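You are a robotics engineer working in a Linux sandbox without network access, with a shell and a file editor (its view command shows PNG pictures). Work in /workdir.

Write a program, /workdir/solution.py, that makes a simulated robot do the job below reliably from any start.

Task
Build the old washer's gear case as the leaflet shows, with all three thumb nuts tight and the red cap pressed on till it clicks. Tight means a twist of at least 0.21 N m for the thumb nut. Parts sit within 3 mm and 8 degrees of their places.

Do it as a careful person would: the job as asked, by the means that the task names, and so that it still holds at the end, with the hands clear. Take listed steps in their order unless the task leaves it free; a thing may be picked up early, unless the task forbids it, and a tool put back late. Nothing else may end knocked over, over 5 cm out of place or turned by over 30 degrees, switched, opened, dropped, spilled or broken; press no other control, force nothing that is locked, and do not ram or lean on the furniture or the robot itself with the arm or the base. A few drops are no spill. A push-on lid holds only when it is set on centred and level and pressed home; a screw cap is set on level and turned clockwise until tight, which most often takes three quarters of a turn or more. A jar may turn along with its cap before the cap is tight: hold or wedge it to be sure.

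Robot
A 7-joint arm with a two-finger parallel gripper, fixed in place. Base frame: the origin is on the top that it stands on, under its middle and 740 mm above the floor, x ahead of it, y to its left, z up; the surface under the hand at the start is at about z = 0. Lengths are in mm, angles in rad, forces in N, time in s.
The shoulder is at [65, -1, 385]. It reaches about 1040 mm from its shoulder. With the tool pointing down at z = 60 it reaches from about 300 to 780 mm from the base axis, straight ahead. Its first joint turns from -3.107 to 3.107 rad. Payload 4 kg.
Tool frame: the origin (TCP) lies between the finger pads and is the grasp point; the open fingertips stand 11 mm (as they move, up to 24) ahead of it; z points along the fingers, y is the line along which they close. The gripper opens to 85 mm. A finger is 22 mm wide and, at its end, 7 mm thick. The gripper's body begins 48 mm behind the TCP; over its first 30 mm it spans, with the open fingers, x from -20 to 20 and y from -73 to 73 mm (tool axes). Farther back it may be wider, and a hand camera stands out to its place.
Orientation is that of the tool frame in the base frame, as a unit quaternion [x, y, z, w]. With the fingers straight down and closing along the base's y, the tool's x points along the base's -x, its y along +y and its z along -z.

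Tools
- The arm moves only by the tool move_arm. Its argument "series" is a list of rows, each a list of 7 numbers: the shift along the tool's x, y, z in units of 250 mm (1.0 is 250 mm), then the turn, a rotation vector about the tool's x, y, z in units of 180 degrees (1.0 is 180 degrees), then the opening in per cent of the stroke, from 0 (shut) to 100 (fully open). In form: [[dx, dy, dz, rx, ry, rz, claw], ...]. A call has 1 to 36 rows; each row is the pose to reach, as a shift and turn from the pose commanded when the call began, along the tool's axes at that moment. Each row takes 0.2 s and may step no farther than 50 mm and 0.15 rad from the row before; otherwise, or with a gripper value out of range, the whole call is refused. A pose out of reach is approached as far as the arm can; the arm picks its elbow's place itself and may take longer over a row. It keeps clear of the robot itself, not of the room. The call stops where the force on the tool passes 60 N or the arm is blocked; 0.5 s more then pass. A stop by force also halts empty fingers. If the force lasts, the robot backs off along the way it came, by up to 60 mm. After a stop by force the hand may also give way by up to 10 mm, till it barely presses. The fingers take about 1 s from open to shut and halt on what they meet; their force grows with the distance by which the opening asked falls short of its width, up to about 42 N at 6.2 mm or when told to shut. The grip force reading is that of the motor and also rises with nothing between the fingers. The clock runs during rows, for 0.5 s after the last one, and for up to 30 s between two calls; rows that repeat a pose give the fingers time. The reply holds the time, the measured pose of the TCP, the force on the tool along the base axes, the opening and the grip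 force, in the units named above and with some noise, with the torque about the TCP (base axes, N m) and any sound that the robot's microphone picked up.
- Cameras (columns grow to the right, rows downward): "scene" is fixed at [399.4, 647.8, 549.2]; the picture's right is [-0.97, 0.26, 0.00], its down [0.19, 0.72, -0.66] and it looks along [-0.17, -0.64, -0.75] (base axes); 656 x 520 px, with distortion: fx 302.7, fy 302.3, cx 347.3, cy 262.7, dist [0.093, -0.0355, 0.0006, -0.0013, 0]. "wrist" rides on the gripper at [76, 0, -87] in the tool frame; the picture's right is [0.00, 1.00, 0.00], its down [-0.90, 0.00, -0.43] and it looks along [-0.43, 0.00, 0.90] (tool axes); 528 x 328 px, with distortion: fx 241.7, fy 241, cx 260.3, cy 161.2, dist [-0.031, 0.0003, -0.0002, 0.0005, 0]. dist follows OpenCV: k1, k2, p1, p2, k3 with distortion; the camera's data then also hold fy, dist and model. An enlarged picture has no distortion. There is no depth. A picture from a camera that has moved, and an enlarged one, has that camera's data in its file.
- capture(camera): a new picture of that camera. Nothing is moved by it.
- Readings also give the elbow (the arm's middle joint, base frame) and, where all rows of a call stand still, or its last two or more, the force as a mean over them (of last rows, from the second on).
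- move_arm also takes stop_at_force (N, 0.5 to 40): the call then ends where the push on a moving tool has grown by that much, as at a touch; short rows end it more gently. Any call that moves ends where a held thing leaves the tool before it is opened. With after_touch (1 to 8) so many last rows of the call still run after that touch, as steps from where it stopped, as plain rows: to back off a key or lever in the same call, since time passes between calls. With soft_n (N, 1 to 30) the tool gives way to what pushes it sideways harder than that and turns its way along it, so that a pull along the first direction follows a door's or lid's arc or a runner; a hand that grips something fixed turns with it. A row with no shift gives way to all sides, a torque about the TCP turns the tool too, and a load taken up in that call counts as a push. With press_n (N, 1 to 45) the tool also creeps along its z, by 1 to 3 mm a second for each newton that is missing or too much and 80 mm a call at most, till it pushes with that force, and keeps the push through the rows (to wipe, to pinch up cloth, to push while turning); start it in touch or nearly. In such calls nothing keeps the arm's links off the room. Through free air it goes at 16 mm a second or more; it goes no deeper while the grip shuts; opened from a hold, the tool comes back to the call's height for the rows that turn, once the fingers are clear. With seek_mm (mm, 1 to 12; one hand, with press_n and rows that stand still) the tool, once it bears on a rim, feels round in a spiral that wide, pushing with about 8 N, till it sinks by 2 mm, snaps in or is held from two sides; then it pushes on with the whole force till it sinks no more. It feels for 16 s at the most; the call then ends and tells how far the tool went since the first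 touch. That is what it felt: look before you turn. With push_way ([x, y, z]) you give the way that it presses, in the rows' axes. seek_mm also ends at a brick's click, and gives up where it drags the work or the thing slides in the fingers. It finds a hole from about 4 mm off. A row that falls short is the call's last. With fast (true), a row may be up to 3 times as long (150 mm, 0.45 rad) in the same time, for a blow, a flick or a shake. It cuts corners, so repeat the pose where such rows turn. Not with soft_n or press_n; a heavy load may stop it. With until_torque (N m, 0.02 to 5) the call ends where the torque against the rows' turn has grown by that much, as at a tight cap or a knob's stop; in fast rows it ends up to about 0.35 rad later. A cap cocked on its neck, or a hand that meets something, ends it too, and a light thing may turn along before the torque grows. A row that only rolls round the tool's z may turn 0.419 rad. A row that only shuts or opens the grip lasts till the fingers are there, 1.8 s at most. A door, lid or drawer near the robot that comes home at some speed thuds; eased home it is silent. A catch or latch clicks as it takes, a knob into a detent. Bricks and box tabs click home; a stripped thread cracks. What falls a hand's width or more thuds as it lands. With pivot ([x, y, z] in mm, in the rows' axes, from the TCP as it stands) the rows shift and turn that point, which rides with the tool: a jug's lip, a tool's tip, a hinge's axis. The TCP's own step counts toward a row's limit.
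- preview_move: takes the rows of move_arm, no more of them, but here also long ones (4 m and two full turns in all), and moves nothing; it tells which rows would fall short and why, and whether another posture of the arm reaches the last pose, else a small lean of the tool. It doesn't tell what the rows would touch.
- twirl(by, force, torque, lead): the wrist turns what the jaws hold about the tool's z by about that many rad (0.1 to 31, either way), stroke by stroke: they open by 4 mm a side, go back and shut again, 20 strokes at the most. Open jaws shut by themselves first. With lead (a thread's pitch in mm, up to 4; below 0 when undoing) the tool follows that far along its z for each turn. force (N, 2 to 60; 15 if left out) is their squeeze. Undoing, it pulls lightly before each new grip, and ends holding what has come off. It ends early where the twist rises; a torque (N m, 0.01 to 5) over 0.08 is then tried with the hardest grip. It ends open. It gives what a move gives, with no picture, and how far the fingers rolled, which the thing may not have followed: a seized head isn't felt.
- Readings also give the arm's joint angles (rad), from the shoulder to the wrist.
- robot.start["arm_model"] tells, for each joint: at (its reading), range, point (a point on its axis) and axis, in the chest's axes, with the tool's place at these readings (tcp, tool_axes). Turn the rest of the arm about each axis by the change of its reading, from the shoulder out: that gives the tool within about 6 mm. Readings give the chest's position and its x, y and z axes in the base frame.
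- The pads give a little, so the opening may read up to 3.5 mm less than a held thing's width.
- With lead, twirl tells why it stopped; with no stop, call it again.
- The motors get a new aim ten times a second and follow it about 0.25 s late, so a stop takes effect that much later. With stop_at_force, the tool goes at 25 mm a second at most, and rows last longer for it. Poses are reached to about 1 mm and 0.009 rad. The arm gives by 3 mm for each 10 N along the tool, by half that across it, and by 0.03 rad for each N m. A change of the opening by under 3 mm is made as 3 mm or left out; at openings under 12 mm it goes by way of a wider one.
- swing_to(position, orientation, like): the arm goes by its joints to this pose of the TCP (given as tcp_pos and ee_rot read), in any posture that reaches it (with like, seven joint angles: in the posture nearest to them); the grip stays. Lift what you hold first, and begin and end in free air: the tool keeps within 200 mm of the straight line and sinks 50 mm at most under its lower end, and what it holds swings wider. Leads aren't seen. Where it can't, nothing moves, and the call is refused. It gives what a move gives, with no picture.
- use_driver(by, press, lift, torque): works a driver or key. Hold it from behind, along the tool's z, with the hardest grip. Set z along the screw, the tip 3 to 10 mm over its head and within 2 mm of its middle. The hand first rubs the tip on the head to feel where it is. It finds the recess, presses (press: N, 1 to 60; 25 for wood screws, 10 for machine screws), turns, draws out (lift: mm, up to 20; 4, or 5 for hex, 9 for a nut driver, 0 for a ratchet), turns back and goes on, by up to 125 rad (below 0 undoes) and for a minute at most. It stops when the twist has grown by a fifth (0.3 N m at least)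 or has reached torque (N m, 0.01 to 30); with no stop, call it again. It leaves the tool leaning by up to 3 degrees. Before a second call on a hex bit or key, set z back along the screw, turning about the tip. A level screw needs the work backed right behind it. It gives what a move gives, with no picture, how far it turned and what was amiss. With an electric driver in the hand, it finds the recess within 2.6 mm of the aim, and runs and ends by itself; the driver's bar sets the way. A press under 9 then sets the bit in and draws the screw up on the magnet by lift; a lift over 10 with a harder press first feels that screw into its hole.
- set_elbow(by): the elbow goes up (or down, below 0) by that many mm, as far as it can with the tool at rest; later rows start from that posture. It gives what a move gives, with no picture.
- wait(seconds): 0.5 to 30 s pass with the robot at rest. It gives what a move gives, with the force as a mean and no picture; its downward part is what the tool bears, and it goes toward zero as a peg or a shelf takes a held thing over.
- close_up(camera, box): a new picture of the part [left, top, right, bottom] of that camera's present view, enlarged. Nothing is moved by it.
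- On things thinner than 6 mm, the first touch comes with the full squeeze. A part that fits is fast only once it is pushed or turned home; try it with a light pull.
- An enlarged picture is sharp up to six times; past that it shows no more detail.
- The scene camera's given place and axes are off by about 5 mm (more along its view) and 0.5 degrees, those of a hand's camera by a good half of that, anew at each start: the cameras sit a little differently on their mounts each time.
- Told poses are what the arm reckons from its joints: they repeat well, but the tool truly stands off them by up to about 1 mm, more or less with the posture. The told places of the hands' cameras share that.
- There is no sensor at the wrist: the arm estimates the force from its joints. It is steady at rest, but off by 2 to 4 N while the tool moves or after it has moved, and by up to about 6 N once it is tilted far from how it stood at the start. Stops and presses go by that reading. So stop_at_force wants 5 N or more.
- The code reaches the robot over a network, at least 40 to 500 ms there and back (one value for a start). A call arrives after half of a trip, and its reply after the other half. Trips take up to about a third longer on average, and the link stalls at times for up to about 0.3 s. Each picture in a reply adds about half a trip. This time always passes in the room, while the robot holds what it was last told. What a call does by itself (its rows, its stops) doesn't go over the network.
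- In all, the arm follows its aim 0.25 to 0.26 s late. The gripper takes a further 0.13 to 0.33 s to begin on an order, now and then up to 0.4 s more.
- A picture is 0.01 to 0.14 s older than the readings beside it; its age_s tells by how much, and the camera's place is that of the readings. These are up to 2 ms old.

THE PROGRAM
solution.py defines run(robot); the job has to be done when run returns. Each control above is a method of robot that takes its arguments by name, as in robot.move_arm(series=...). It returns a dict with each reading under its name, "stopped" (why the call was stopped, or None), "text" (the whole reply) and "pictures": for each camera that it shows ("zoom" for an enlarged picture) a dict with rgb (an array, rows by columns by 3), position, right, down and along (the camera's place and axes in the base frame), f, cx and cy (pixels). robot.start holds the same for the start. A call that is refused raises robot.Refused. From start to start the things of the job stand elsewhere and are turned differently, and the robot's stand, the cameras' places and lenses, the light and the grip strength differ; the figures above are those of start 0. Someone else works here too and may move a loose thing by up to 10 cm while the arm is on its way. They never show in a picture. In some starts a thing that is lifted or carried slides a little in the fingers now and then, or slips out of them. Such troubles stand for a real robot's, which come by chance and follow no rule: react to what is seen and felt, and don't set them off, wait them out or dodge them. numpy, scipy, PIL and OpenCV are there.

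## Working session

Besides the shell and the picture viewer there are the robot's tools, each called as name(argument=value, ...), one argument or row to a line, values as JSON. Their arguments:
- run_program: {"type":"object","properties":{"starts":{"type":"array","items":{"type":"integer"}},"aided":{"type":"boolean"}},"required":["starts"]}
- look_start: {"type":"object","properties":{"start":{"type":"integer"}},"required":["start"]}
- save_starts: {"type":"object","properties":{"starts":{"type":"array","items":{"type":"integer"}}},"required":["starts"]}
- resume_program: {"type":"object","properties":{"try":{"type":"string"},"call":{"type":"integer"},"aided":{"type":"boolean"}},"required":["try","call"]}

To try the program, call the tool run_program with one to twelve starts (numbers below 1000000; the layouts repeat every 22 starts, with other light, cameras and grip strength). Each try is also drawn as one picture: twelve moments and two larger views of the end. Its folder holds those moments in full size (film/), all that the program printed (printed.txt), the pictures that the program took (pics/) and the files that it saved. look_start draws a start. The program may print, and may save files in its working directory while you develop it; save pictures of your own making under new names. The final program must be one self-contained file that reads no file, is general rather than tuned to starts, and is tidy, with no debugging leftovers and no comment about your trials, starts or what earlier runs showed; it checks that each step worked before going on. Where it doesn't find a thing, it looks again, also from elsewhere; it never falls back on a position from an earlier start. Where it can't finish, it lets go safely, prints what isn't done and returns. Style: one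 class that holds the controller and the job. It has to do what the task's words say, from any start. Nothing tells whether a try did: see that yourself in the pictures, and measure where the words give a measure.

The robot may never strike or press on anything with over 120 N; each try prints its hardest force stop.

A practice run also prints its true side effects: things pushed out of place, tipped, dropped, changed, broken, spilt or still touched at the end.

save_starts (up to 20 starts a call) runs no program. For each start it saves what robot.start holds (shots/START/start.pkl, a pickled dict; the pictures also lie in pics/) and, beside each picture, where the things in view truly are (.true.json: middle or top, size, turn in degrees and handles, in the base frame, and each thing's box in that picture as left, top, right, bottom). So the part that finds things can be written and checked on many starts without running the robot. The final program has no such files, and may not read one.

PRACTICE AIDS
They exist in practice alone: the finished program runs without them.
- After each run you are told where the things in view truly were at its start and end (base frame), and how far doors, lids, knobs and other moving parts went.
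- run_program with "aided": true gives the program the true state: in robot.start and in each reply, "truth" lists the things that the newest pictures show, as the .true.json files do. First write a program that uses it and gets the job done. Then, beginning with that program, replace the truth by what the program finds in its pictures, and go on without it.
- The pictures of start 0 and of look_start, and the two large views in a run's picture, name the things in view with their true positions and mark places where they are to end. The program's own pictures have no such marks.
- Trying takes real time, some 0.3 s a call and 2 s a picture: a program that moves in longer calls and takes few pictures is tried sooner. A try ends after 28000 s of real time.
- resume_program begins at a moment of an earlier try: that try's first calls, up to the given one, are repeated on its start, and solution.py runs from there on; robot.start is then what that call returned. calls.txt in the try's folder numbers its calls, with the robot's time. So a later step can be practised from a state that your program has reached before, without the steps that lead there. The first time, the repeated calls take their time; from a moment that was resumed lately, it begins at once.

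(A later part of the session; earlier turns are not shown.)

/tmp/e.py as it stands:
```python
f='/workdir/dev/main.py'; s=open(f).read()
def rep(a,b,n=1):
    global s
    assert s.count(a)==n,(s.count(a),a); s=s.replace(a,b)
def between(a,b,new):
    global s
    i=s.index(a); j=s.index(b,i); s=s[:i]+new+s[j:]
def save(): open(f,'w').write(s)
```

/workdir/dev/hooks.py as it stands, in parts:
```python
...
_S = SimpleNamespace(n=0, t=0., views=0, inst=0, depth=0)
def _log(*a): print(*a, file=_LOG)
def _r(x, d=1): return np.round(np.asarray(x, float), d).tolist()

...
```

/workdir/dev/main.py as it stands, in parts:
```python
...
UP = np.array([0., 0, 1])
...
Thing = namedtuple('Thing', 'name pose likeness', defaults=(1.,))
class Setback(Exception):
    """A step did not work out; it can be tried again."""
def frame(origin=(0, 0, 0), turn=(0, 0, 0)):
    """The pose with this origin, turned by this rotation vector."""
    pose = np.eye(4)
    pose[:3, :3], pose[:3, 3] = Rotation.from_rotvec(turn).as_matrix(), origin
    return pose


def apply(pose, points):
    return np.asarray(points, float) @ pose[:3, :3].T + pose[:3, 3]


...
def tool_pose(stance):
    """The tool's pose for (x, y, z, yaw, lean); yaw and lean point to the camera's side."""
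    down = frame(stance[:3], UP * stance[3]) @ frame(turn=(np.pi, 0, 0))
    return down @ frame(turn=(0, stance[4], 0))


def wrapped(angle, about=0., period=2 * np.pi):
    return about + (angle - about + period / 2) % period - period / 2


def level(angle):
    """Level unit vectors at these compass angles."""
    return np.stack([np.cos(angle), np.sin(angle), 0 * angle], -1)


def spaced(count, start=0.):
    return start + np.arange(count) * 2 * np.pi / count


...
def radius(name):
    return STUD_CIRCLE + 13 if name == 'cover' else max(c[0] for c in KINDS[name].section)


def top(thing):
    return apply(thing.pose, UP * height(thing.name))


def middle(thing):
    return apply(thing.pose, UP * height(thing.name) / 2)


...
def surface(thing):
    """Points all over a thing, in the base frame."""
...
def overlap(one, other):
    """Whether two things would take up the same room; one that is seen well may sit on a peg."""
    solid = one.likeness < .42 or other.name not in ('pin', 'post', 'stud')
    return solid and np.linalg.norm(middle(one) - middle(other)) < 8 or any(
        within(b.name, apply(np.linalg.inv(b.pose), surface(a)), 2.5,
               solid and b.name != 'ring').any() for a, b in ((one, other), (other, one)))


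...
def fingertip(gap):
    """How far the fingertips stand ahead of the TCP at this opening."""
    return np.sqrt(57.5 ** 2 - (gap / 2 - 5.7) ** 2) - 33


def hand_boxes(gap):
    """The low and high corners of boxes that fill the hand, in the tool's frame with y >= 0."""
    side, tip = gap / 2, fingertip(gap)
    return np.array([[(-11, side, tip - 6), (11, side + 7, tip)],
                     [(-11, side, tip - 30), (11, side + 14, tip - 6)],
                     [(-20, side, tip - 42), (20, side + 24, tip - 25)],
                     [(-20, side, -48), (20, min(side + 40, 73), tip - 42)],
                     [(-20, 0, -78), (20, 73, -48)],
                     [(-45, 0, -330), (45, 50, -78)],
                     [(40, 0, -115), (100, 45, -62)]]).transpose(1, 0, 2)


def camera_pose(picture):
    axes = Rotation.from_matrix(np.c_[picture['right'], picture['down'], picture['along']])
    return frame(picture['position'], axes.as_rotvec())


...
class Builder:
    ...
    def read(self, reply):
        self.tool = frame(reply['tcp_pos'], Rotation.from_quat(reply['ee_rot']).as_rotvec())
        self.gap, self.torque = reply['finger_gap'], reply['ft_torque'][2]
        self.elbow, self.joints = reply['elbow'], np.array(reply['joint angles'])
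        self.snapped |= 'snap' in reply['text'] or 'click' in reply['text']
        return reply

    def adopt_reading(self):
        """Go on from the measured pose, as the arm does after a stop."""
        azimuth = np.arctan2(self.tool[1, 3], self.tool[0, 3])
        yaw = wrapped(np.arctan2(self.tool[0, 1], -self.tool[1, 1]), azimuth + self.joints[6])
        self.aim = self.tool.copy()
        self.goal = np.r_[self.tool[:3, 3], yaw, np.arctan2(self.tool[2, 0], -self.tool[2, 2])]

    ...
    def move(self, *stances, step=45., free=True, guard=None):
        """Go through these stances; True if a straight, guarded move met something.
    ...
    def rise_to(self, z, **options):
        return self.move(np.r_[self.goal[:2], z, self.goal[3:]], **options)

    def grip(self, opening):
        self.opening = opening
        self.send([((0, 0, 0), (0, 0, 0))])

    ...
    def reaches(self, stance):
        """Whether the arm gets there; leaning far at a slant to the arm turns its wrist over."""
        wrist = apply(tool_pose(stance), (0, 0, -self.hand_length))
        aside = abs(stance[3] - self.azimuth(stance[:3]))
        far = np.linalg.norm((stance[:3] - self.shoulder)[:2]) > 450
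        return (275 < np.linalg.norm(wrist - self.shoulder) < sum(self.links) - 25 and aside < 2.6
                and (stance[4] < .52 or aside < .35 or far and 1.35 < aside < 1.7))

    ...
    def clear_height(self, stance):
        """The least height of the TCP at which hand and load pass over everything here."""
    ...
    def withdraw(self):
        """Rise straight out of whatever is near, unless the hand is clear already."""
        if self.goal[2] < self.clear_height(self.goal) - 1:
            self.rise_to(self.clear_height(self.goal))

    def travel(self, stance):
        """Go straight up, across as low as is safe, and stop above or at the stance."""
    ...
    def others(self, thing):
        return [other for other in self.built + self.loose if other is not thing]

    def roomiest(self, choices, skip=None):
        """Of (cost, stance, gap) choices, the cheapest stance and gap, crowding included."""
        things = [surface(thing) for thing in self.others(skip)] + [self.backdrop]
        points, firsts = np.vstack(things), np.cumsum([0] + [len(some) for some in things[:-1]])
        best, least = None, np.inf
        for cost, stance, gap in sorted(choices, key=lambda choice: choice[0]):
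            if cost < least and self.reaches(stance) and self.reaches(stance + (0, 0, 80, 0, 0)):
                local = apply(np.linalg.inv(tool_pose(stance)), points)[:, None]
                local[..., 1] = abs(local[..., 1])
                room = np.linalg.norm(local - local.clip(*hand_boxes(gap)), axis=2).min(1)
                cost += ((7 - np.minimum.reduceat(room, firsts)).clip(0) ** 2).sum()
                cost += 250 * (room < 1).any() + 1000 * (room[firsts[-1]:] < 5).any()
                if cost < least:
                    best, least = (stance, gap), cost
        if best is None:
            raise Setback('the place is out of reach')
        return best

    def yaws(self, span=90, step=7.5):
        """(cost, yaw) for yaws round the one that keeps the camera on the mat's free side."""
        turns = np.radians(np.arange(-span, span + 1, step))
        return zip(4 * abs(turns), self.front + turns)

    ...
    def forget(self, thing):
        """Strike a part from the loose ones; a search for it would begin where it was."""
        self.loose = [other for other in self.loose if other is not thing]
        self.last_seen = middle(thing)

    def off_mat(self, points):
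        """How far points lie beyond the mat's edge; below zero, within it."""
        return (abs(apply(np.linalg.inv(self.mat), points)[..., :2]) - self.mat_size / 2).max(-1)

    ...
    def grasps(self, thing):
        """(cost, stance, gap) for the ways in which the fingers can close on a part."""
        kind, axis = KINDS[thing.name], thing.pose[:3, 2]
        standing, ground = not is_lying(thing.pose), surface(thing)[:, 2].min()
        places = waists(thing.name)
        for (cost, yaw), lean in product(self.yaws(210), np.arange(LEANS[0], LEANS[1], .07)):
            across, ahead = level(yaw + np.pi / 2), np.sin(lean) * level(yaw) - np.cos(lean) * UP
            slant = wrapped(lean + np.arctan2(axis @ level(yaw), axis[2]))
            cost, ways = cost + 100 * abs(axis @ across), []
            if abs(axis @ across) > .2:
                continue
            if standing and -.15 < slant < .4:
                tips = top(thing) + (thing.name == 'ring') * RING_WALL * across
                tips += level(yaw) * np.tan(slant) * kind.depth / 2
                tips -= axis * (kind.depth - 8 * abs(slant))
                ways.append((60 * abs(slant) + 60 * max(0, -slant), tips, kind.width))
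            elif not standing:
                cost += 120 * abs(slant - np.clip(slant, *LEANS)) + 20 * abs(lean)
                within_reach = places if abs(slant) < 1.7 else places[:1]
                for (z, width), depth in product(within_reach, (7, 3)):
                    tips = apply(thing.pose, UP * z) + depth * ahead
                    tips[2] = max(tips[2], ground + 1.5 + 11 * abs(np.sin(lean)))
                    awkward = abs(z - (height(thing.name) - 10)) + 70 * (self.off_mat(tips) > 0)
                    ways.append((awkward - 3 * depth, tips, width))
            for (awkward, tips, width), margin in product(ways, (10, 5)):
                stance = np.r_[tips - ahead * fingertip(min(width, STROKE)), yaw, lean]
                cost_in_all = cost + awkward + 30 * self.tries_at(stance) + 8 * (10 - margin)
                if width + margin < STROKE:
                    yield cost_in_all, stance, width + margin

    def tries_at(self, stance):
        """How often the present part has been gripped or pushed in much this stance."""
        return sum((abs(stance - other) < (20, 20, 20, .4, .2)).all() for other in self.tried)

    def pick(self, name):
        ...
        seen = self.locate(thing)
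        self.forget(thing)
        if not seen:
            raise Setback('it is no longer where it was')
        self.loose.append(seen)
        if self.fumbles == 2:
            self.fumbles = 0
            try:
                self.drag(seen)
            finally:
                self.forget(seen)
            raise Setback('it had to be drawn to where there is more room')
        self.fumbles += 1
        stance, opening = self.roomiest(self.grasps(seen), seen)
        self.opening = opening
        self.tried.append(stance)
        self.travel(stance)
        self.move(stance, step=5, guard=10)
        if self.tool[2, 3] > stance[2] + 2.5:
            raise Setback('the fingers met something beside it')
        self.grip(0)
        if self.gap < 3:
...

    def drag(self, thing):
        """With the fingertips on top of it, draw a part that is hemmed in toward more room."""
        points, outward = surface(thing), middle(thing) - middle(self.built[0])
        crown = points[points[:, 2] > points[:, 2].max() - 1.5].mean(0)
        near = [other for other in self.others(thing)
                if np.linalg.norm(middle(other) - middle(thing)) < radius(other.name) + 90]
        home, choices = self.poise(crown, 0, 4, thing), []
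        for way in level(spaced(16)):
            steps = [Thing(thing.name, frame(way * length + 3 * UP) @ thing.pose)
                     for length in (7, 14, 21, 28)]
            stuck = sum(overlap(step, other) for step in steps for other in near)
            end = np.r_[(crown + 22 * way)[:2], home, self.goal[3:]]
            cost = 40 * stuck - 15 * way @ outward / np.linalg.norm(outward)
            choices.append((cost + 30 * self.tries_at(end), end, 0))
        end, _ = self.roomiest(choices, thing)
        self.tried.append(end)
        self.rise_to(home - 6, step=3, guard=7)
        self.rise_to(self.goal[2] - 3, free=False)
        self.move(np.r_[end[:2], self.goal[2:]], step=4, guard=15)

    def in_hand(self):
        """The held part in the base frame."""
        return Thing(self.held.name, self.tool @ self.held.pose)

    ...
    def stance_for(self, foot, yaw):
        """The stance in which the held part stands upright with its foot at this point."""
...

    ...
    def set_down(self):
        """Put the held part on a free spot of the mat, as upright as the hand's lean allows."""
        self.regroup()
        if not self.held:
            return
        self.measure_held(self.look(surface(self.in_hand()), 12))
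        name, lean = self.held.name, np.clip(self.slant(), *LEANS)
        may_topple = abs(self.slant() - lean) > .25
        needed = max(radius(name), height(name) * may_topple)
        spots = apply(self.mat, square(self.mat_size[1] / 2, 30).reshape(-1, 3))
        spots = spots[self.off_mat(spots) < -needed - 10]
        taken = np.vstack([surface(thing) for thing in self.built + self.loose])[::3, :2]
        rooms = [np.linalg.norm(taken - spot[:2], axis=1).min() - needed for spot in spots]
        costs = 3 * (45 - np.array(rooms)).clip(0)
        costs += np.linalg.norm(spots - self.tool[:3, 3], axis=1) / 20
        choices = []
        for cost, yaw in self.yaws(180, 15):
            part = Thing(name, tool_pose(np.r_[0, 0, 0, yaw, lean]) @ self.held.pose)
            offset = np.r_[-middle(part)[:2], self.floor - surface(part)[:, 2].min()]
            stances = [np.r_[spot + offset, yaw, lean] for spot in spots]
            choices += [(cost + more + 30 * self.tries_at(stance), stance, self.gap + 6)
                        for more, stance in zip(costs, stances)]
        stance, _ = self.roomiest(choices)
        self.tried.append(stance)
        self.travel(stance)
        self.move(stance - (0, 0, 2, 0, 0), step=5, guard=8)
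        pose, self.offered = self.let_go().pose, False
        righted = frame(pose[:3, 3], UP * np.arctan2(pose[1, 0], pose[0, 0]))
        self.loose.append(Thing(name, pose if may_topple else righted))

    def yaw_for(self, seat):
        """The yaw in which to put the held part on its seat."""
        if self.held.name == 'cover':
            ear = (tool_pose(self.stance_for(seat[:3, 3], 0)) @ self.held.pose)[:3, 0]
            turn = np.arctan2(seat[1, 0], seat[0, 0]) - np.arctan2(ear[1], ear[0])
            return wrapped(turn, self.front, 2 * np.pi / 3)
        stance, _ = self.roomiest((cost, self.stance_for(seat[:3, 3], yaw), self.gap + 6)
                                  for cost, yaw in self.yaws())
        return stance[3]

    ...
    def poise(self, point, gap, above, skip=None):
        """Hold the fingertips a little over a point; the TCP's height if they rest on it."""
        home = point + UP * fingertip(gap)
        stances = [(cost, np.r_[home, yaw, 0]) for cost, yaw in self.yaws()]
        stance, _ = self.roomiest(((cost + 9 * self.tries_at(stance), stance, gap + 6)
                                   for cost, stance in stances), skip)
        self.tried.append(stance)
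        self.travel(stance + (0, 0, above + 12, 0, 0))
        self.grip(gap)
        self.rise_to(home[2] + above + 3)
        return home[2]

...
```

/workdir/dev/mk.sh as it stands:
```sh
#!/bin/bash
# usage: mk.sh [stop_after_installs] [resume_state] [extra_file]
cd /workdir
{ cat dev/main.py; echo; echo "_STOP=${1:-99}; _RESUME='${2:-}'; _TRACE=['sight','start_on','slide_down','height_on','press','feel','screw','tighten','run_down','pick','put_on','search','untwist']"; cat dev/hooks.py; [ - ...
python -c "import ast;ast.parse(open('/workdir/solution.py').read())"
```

```bash
cd /workdir; python - <<'E'
exec(open('/tmp/e.py').read())
between("def hand_boxes(gap):","def camera_pose(",'''def clearance(stance, gap, points):
    """How far each point is from the boxes that fill the hand, which has two like halves."""
    side, tip = gap / 2, fingertip(gap)
    boxes = np.array([[(-11, side, tip - 6), (11, side + 7, tip)],
                      [(-11, side, tip - 30), (11, side + 14, tip - 6)],
                      [(-20, side, tip - 42), (20, side + 24, tip - 25)],
                      [(-20, side, -48), (20, min(side + 40, 73), tip - 42)],
                      [(-20, 0, -78), (20, 73, -48)],
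                      [(-45, 0, -330), (45, 50, -78)],
                      [(40, 0, -115), (100, 45, -62)]])
    local = apply(np.linalg.inv(tool_pose(stance)), points)[:, None]
    local[..., 1] = abs(local[..., 1])
    return np.linalg.norm(local - local.clip(boxes[:, 0], boxes[:, 1]), axis=2).min(1)


''')
between("    def roomiest(self","    def yaws(",'''    def roomiest(self, choices, skip=None):
        """The cheapest of (cost, gap, one or more stances) choices, crowding included."""
        things = [surface(thing) for thing in self.others(skip)] + [self.backdrop]
        points, firsts = np.vstack(things), np.cumsum([0] + [len(some) for some in things[:-1]])
        best, least = None, np.inf
        for cost, gap, *stances in sorted(choices, key=lambda choice: choice[0]):
            if cost < least and all(self.reaches(stance + (0, 0, z, 0, 0))
                                    for stance in stances for z in (0, 80)):
                room = np.min([clearance(stance, gap, points) for stance in stances], axis=0)
                cost += ((7 - np.minimum.reduceat(room, firsts)).clip(0) ** 2).sum()
                cost += 250 * (room < 1).any() + 1000 * (room[firsts[-1]:] < 5).any()
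                if cost < least:
                    best, least = (gap, *stances), cost
        if best is None:
            raise Setback('the place is out of reach')
        return best

''')
rep('''"""(cost, stance, gap) for the ways''','''"""(cost, gap, stance) for the ways''')
rep("yield cost_in_all, stance, width + margin","yield cost_in_all, width + margin, stance")
rep("stance, opening = self.roomiest(self.grasps(seen), seen)","opening, stance = self.roomiest(self.grasps(seen), seen)")
rep("""[(cost + more + 30 * self.tries_at(stance), stance, self.gap + 6)
                        for more, stance in zip(costs, stances)]
        stance, _ = self.roomiest(choices)""","""[(cost + more + 30 * self.tries_at(stance), self.gap + 6, stance)
                        for more, stance in zip(costs, stances)]
        _, stance = self.roomiest(choices)""")
rep("stance, _ = self.roomiest((cost, self.stance_for(seat[:3, 3], yaw), self.gap + 6)","_, stance = self.roomiest((cost, self.gap + 6, self.stance_for(seat[:3, 3], yaw))")
rep("stance, _ = self.roomiest(((cost + 9 * self.tries_at(stance), stance, gap + 6)","_, stance = self.roomiest(((cost + 9 * self.tries_at(stance), gap + 6, stance)")
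rep("self.drag(seen)","self.shove(seen)")
rep("it had to be drawn to where","it had to be pushed to where")
between("    def drag(self, thing):","    def in_hand(",'''    def pushes(self, thing):
        """(cost, gap, first and last stance) for the ways in which shut fingers can shift a part.

        They push it from behind or, where there is no room for that, draw it along by its top.
        """
        points, centre = surface(thing), middle(thing)
        low, high = points[:, 2].min(), points[:, 2].max()
        crown, outward = points[points[:, 2] > high - 1.5].mean(0), centre - middle(self.built[0])
        near = [other for other in self.others(thing)
                if np.linalg.norm(middle(other) - centre) < radius(other.name) + 90]
        for heading in spaced(16):
            way = level(heading)
            stuck = sum(overlap(Thing(thing.name, frame(way * length + 3 * UP) @ thing.pose), other)
                        for length in (7, 14, 21, 28, 45) for other in near)
            cost = 40 * stuck - 15 * way @ outward / np.linalg.norm(outward)
            cost += 2 * max(self.off_mat(centre + 45 * way), 0)
            rear = centre + way * ((points - centre) @ way).min()
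            for yaw in wrapped(heading + spaced(4)[:2], self.front, np.pi):
                for more, place, z in ((0, rear, low + 4), (15, rear, min(high - 4, low + 16)),
                                       (150, crown, high - 6)):
                    first = np.r_[place[:2], z + fingertip(0), yaw, 0]
                    while place is rear and clearance(first, 0, points).min() < 3:
                        first[:3] -= way
                    last = first + np.r_[30 * way, 0, 0]
                    yield cost + more + 30 * self.tries_at(last), 0, first, last

    def shove(self, thing):
        """Shift a part that is hemmed in toward more room."""
        gap, first, last = self.roomiest(self.pushes(thing), thing)
        self.tried.append(last)
        self.travel(first)
        self.grip(gap)
        if self.move(first, step=5, guard=8):
            self.rise_to(self.goal[2] - 3, free=False)
        self.move(np.r_[last[:2], self.goal[2:]], step=4, guard=12)

''')
save()
E
cat > dev/x_mid.py <<'E'

_sv3 = Builder.survey
def _survey3(self):
    _sv3(self)
    self.read(self.robot.start); self.adopt_reading(); self.opening = self.gap; self.strained = False
Builder.survey = _survey3
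_pick1 = Builder.pick
def _pick2(self, name):
    if not hasattr(_S, 'gone'):
        _S.gone = min((t for t in self.loose if t.name == name), key=lambda t: np.linalg.norm(middle(t) - middle(self.built[0])))
        self.forget(_S.gone); self.last_seen = self.tool[:3, 3].copy()
    return _pick1(self, name)
Builder.pick = _pick2
E
dev/mk.sh 4 /workdir/runs/029_start6601/state04.pk dev/x_mid.py; grep -n hand_boxes dev/*.py | head
```

```text
dev/main_v2.py:190:def hand_boxes(gap):
dev/main_v2.py:374:        low, high = hand_boxes(gap)
dev/main_v3.py:191:def hand_boxes(gap):
dev/main_v3.py:392:        low, high = hand_boxes(gap)
dev/main_v4.py:215:def hand_boxes(gap):
dev/main_v4.py:459:                room = np.linalg.norm(local - local.clip(*hand_boxes(gap)), axis=2).min(1)
dev/main_v5.py:221:def hand_boxes(gap):
dev/main_v5.py:466:                room = np.linalg.norm(local - local.clip(*hand_boxes(gap)), axis=2).min(1)
dev/main_v6.py:221:def hand_boxes(gap):
dev/main_v6.py:467:                room = np.linalg.norm(local - local.clip(*hand_boxes(gap)), axis=2).min(1)
```

resume_program(
  try="029_start6601",
  call=102,
)

```text
start 6601: the program ran to its end; ended at 386 s after 87 calls; force stops 0; side effects: none; picture: runs/032_start6601/film.png
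truly, at the start (base frame, mm): thrust bearing middle [478.0, 472.0, 20.0], turned -180.0 degrees; thrust bearing middle [528.0, 472.0, 20.0], turned -180.0 degrees; flanged bush middle [485.0, 415.0, 26.0], turned -180.0 degrees; planet gear middle [215.0, 465.0, 21.0], turned -180.0 degrees; flanged bush middle [540.0, 415.0, 26.0], turned -180.0 degrees; planet gear middle [153.0, 465.0, 21.0], turned -180.0 degrees; flanged bush middle [595.0, 415.0, 26.0], turned -180.0 degrees; planet gear middle [91.0, 465.0, 21.0], turned -180.0 degrees; flanged bush middle [650.0, 415.0, 26.0], turned -180.0 degrees; planet gear middle [29.0, 465.0, 21.0], turned -180.0 degrees; sun gear shaft middle [485.0, 340.0, 51.0], turned -180.0 degrees; ring gear middle [615.0, 298.0, 27.0], turned -180.0 degrees; gear case cover middle [160.0, 303.0, 19.0], turned 180.0 degrees; shaft seal middle [25.0, 270.0, 20.0], turned -180.0 degrees; belt pulley middle [28.0, 345.0, 16.0], turned -180.0 degrees; thumb nut middle [585.0, 472.0, 16.0], turned -180.0 degrees
truly, at the end (base frame, mm): thrust bearing middle [350.0, 346.0, 27.0], turned -180.0 degrees; thrust bearing middle [528.0, 472.0, 20.0], turned -180.0 degrees; flanged bush middle [382.0, 346.0, 40.0], turned 135.0 degrees; planet gear middle [215.0, 465.0, 21.0], turned -180.0 degrees; flanged bush middle [350.0, 377.0, 40.0], turned 180.0 degrees; planet gear middle [153.0, 465.0, 21.0], turned -180.0 degrees; flanged bush middle [319.0, 345.0, 40.0], turned 14.0 degrees; planet gear middle [91.0, 465.0, 21.0], turned -180.0 degrees; flanged bush middle [650.0, 415.0, 26.0], turned -180.0 degrees; planet gear middle [29.0, 465.0, 21.0], turned -180.0 degrees; sun gear shaft middle [485.0, 340.0, 51.0], turned -180.0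 degrees; ring gear middle [615.0, 298.0, 27.0], turned -180.0 degrees; gear case cover middle [160.0, 303.0, 19.0], turned -180.0 degrees; shaft seal middle [25.0, 270.0, 20.0], turned -180.0 degrees; belt pulley middle [28.0, 345.0, 16.0], turned -180.0 degrees; thumb nut middle [585.0, 472.0, 16.0], turned -180.0 degrees
bush: the fingers met something beside it
bush: the fingers met something beside it
bush: it had to be pushed to where there is more room
Not finished: dev stop. Still to be fitted: 1 bearing, 1 bush, 4 planet, 1 sun, 1 ring, 1 cover, 3 nut, 1 seal, 1 pulley, 1 cap.
```

```bash
cd /workdir; cp dev/main.py dev/main_v9.py; for d in runs/02[5-9]_start*; do echo "$(basename $d) slips=$(grep -c '!! sight: Setback.*left the tool' $d/log.txt) DD=$(grep -c '^DD' $d/log.txt) $(tail -1 $d/log.txt | cut -c8-) $(tail -1 $d/printed.txt | cut -c1-50)"; done
```

```text
025_start6600 slips=0 DD=0 at call 817 t=1176 real=3150 The gear case is built: the thumb nuts are tight a
025_start6601 slips=2 DD=0 at call 985 t=1503 real=4027 The gear case is built: the thumb nuts are tight a
025_start6602 slips=0 DD=0 at call 809 t=1356 real=3660 The gear case is built: the thumb nuts are tight a
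025_start6603 slips=0 DD=0 at call 38 t=85 real=66 Not finished: the base could not be measured. Stil
025_start6604 slips=3 DD=0 at call 939 t=1518 real=3991 Not finished: a cap was not found. Still to be fit
025_start6606 slips=1 DD=0 at call 831 t=1254 real=3325 The gear case is built: the thumb nuts are tight a
025_start6607 slips=0 DD=0 at call 838 t=1191 real=3383 The gear case is built: the thumb nuts are tight a
025_start6608 slips=0 DD=0 at call 825 t=1246 real=3500 The gear case is built: the thumb nuts are tight a
025_start6609 slips=1 DD=0 at call 790 t=1157 real=3240 The gear case is built: the thumb nuts are tight a
025_start6610 slips=0 DD=0 at call 808 t=1260 real=3451 The gear case is built: the thumb nuts are tight a
025_start6612 slips=1 DD=0 at call 827 t=1302 real=3552 The gear case is built: the thumb nuts are tight a
025_start6614 slips=0 DD=0 at call 771 t=1347 real=3602 The gear case is built: the thumb nuts are tight a
026_start6608 slips=0 DD=0 at call 320 t=417 real=286 Not finished: dev stop. Still to be fitted: 1 bear
027_start8800 slips=0 DD=0 at call 398 t=521 real=1299 The gear case is built: the thumb nuts are tight a
027_start8801 slips=1 DD=0 at call 606 t=1140 real=2235 The gear case is built: the thumb nuts are tight a
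027_start8802 slips=0 DD=0 at call 449 t=578 real=1125 The gear case is built: the thumb nuts are tight a
027_start8803 slips=0 DD=0 at call 409 t=526 real=1022 The gear case is built: the thumb nuts are tight a
027_start8804 slips=1 DD=0 at call 394 t=639 real=1267 The gear case is built: the thumb nuts are tight a
027_start8806 slips=0 DD=0 at call 715 t=1725 real=2854 The gear case is built: the thumb nuts are tight a
027_start8807 slips=0 DD=0 at call 405 t=568 real=1178 The gear case is built: the thumb nuts are tight a
027_start8808 slips=0 DD=0 at call 383 t=500 real=1047 The gear case is built: the thumb nuts are tight a
027_start8810 slips=0 DD=0 at call 408 t=525 real=1059 The gear case is built: the thumb nuts are tight a
027_start8812 slips=0 DD=0 at call 397 t=574 real=978 The gear case is built: the thumb nuts are tight a
027_start8814 slips=0 DD=0 at call 631 t=847 real=1820 The gear case is built: the thumb nuts are tight a
028_start6601 slips=0 DD=0 at call 885 t=1379 real=5603 The gear case is built: the thumb nuts are tight a
028_start6603 slips=0 DD=0 at call 857 t=1669 real=3572 Not finished: the bearing could not be fitted. Sti
028_start6604 slips=4 DD=0 at call 1388 t=2608 real=8018 The gear case is built: the thumb nuts are tight a
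028_start8815 slips=0 DD=0 at call 889 t=1428 real=5485 The gear case is built: the thumb nuts are tight a
028_start8816 slips=0 DD=0 at call 901 t=1422 real=5490 The gear case is built: the thumb nuts are tight a
028_start8817 slips=0 DD=0 at call 880 t=1289 real=5054 The gear case is built: the thumb nuts are tight a
028_start8818 slips=0 DD=0 at call 952 t=1355 real=5364 The gear case is built: the thumb nuts are tight a
028_start8819 slips=0 DD=0 at call 872 t=1293 real=5319 The gear case is built: the thumb nuts are tight a
028_start8822 slips=0 DD=0 at call 884 t=1305 real=5127 The gear case is built: the thumb nuts are tight a
028_start8823 slips=1 DD=0 at call 908 t=1527 real=6278 The gear case is built: the thumb nuts are tight a
028_start8826 slips=0 DD=0 at call 898 t=1362 real=5300 The gear case is built: the thumb nuts are tight a
029_start6600 slips=0 DD=4 at call 541 t=786 real=2498 While withdrawing: a pose was out of reach
029_start6601 slips=2 DD=4 at call 1146 t=2055 real=7157 The gear case is built: the thumb nuts are tight a
029_start6602 slips=0 DD=3 at call 845 t=1438 real=5957 The gear case is built: the thumb nuts are tight a
029_start6603 slips=0 DD=3 at call 869 t=1455 real=5871 The gear case is built: the thumb nuts are tight a
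029_start6604 slips=2 DD=4 at call 881 t=1517 real=6186 The gear case is built: the thumb nuts are tight a
029_start6606 slips=0 DD=3 at call 880 t=1338 real=5382 The gear case is built: the thumb nuts are tight a
029_start6607 slips=0 DD=4 at call 926 t=1373 real=5591 The gear case is built: the thumb nuts are tight a
029_start6608 slips=0 DD=3 at call 1891 t=5210 real=10066 Not finished: the planet could not be fitted. Stil
029_start6609 slips=0 DD=4 at call 949 t=1431 real=5353 Not finished: a cap was not found. Still to be fit
029_start6610 slips=0 DD=3 at call 879 t=1369 real=5784 The gear case is built: the thumb nuts are tight a
029_start6612 slips=3 DD=1 at call 538 t=860 real=2675 While withdrawing: a pose was out of reach
029_start6614 slips=0 DD=3 at call 991 t=1752 real=6749 The gear case is built: the thumb nuts are tight a
```

```bash
cd /workdir; cat > dev/x_drop3.py <<'E'

_pick0 = Builder.pick
def _pick(self, name):
    if getattr(_S, 'last_inst', 0) != _S.inst: _S.last_inst, _S.t_inst = _S.inst, _S.t
    if _S.t - _S.t_inst > 700: raise RuntimeError('dev time cap')
    _pick0(self, name)
    if not hasattr(_S, 'todo'):
        _S.rng = np.random.default_rng(int(_os.getcwd().split('start')[-1]) + _SEED)
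        _S.todo = set(_S.rng.choice(np.arange(1, 17), 6, replace=False).tolist()); _log('TODO', _S.todo)
    if _S.inst not in _S.todo: return
    _S.todo.discard(_S.inst); rng = _S.rng; base = self.built[0].pose[:3, 3]
    self.withdraw()
    spot = self.goal[:3] + rng.uniform(0, .55) * (base - self.goal[:3])
    self.travel(np.r_[spot[:2], self.goal[2] + rng.uniform(0, 15), self.goal[3], 0])
    end = np.r_[base[:2], self.goal[2:]]; end[2] = max(end[2], self.clear_height(end), self.floor + 140)
    self.rise_to(end[2])
    self.opening = self.gap + 20
    with suppress(Setback):
        self.move(end, step=30)
    self.held = None; self.last_seen = self.tool[:3, 3].copy()
    _log('DD', name, _r(spot, 0), _r(self.last_seen, 0))
    self.grip(self.opening)
    self.rise_to(self.goal[2] + 20)
    raise Setback('FD')
Builder.pick = _pick
Builder.fasten = lambda self, nuts: None
_SEED = 0
E
dev/mk.sh 16 "" dev/x_drop3.py
```

```text
(no output)
```

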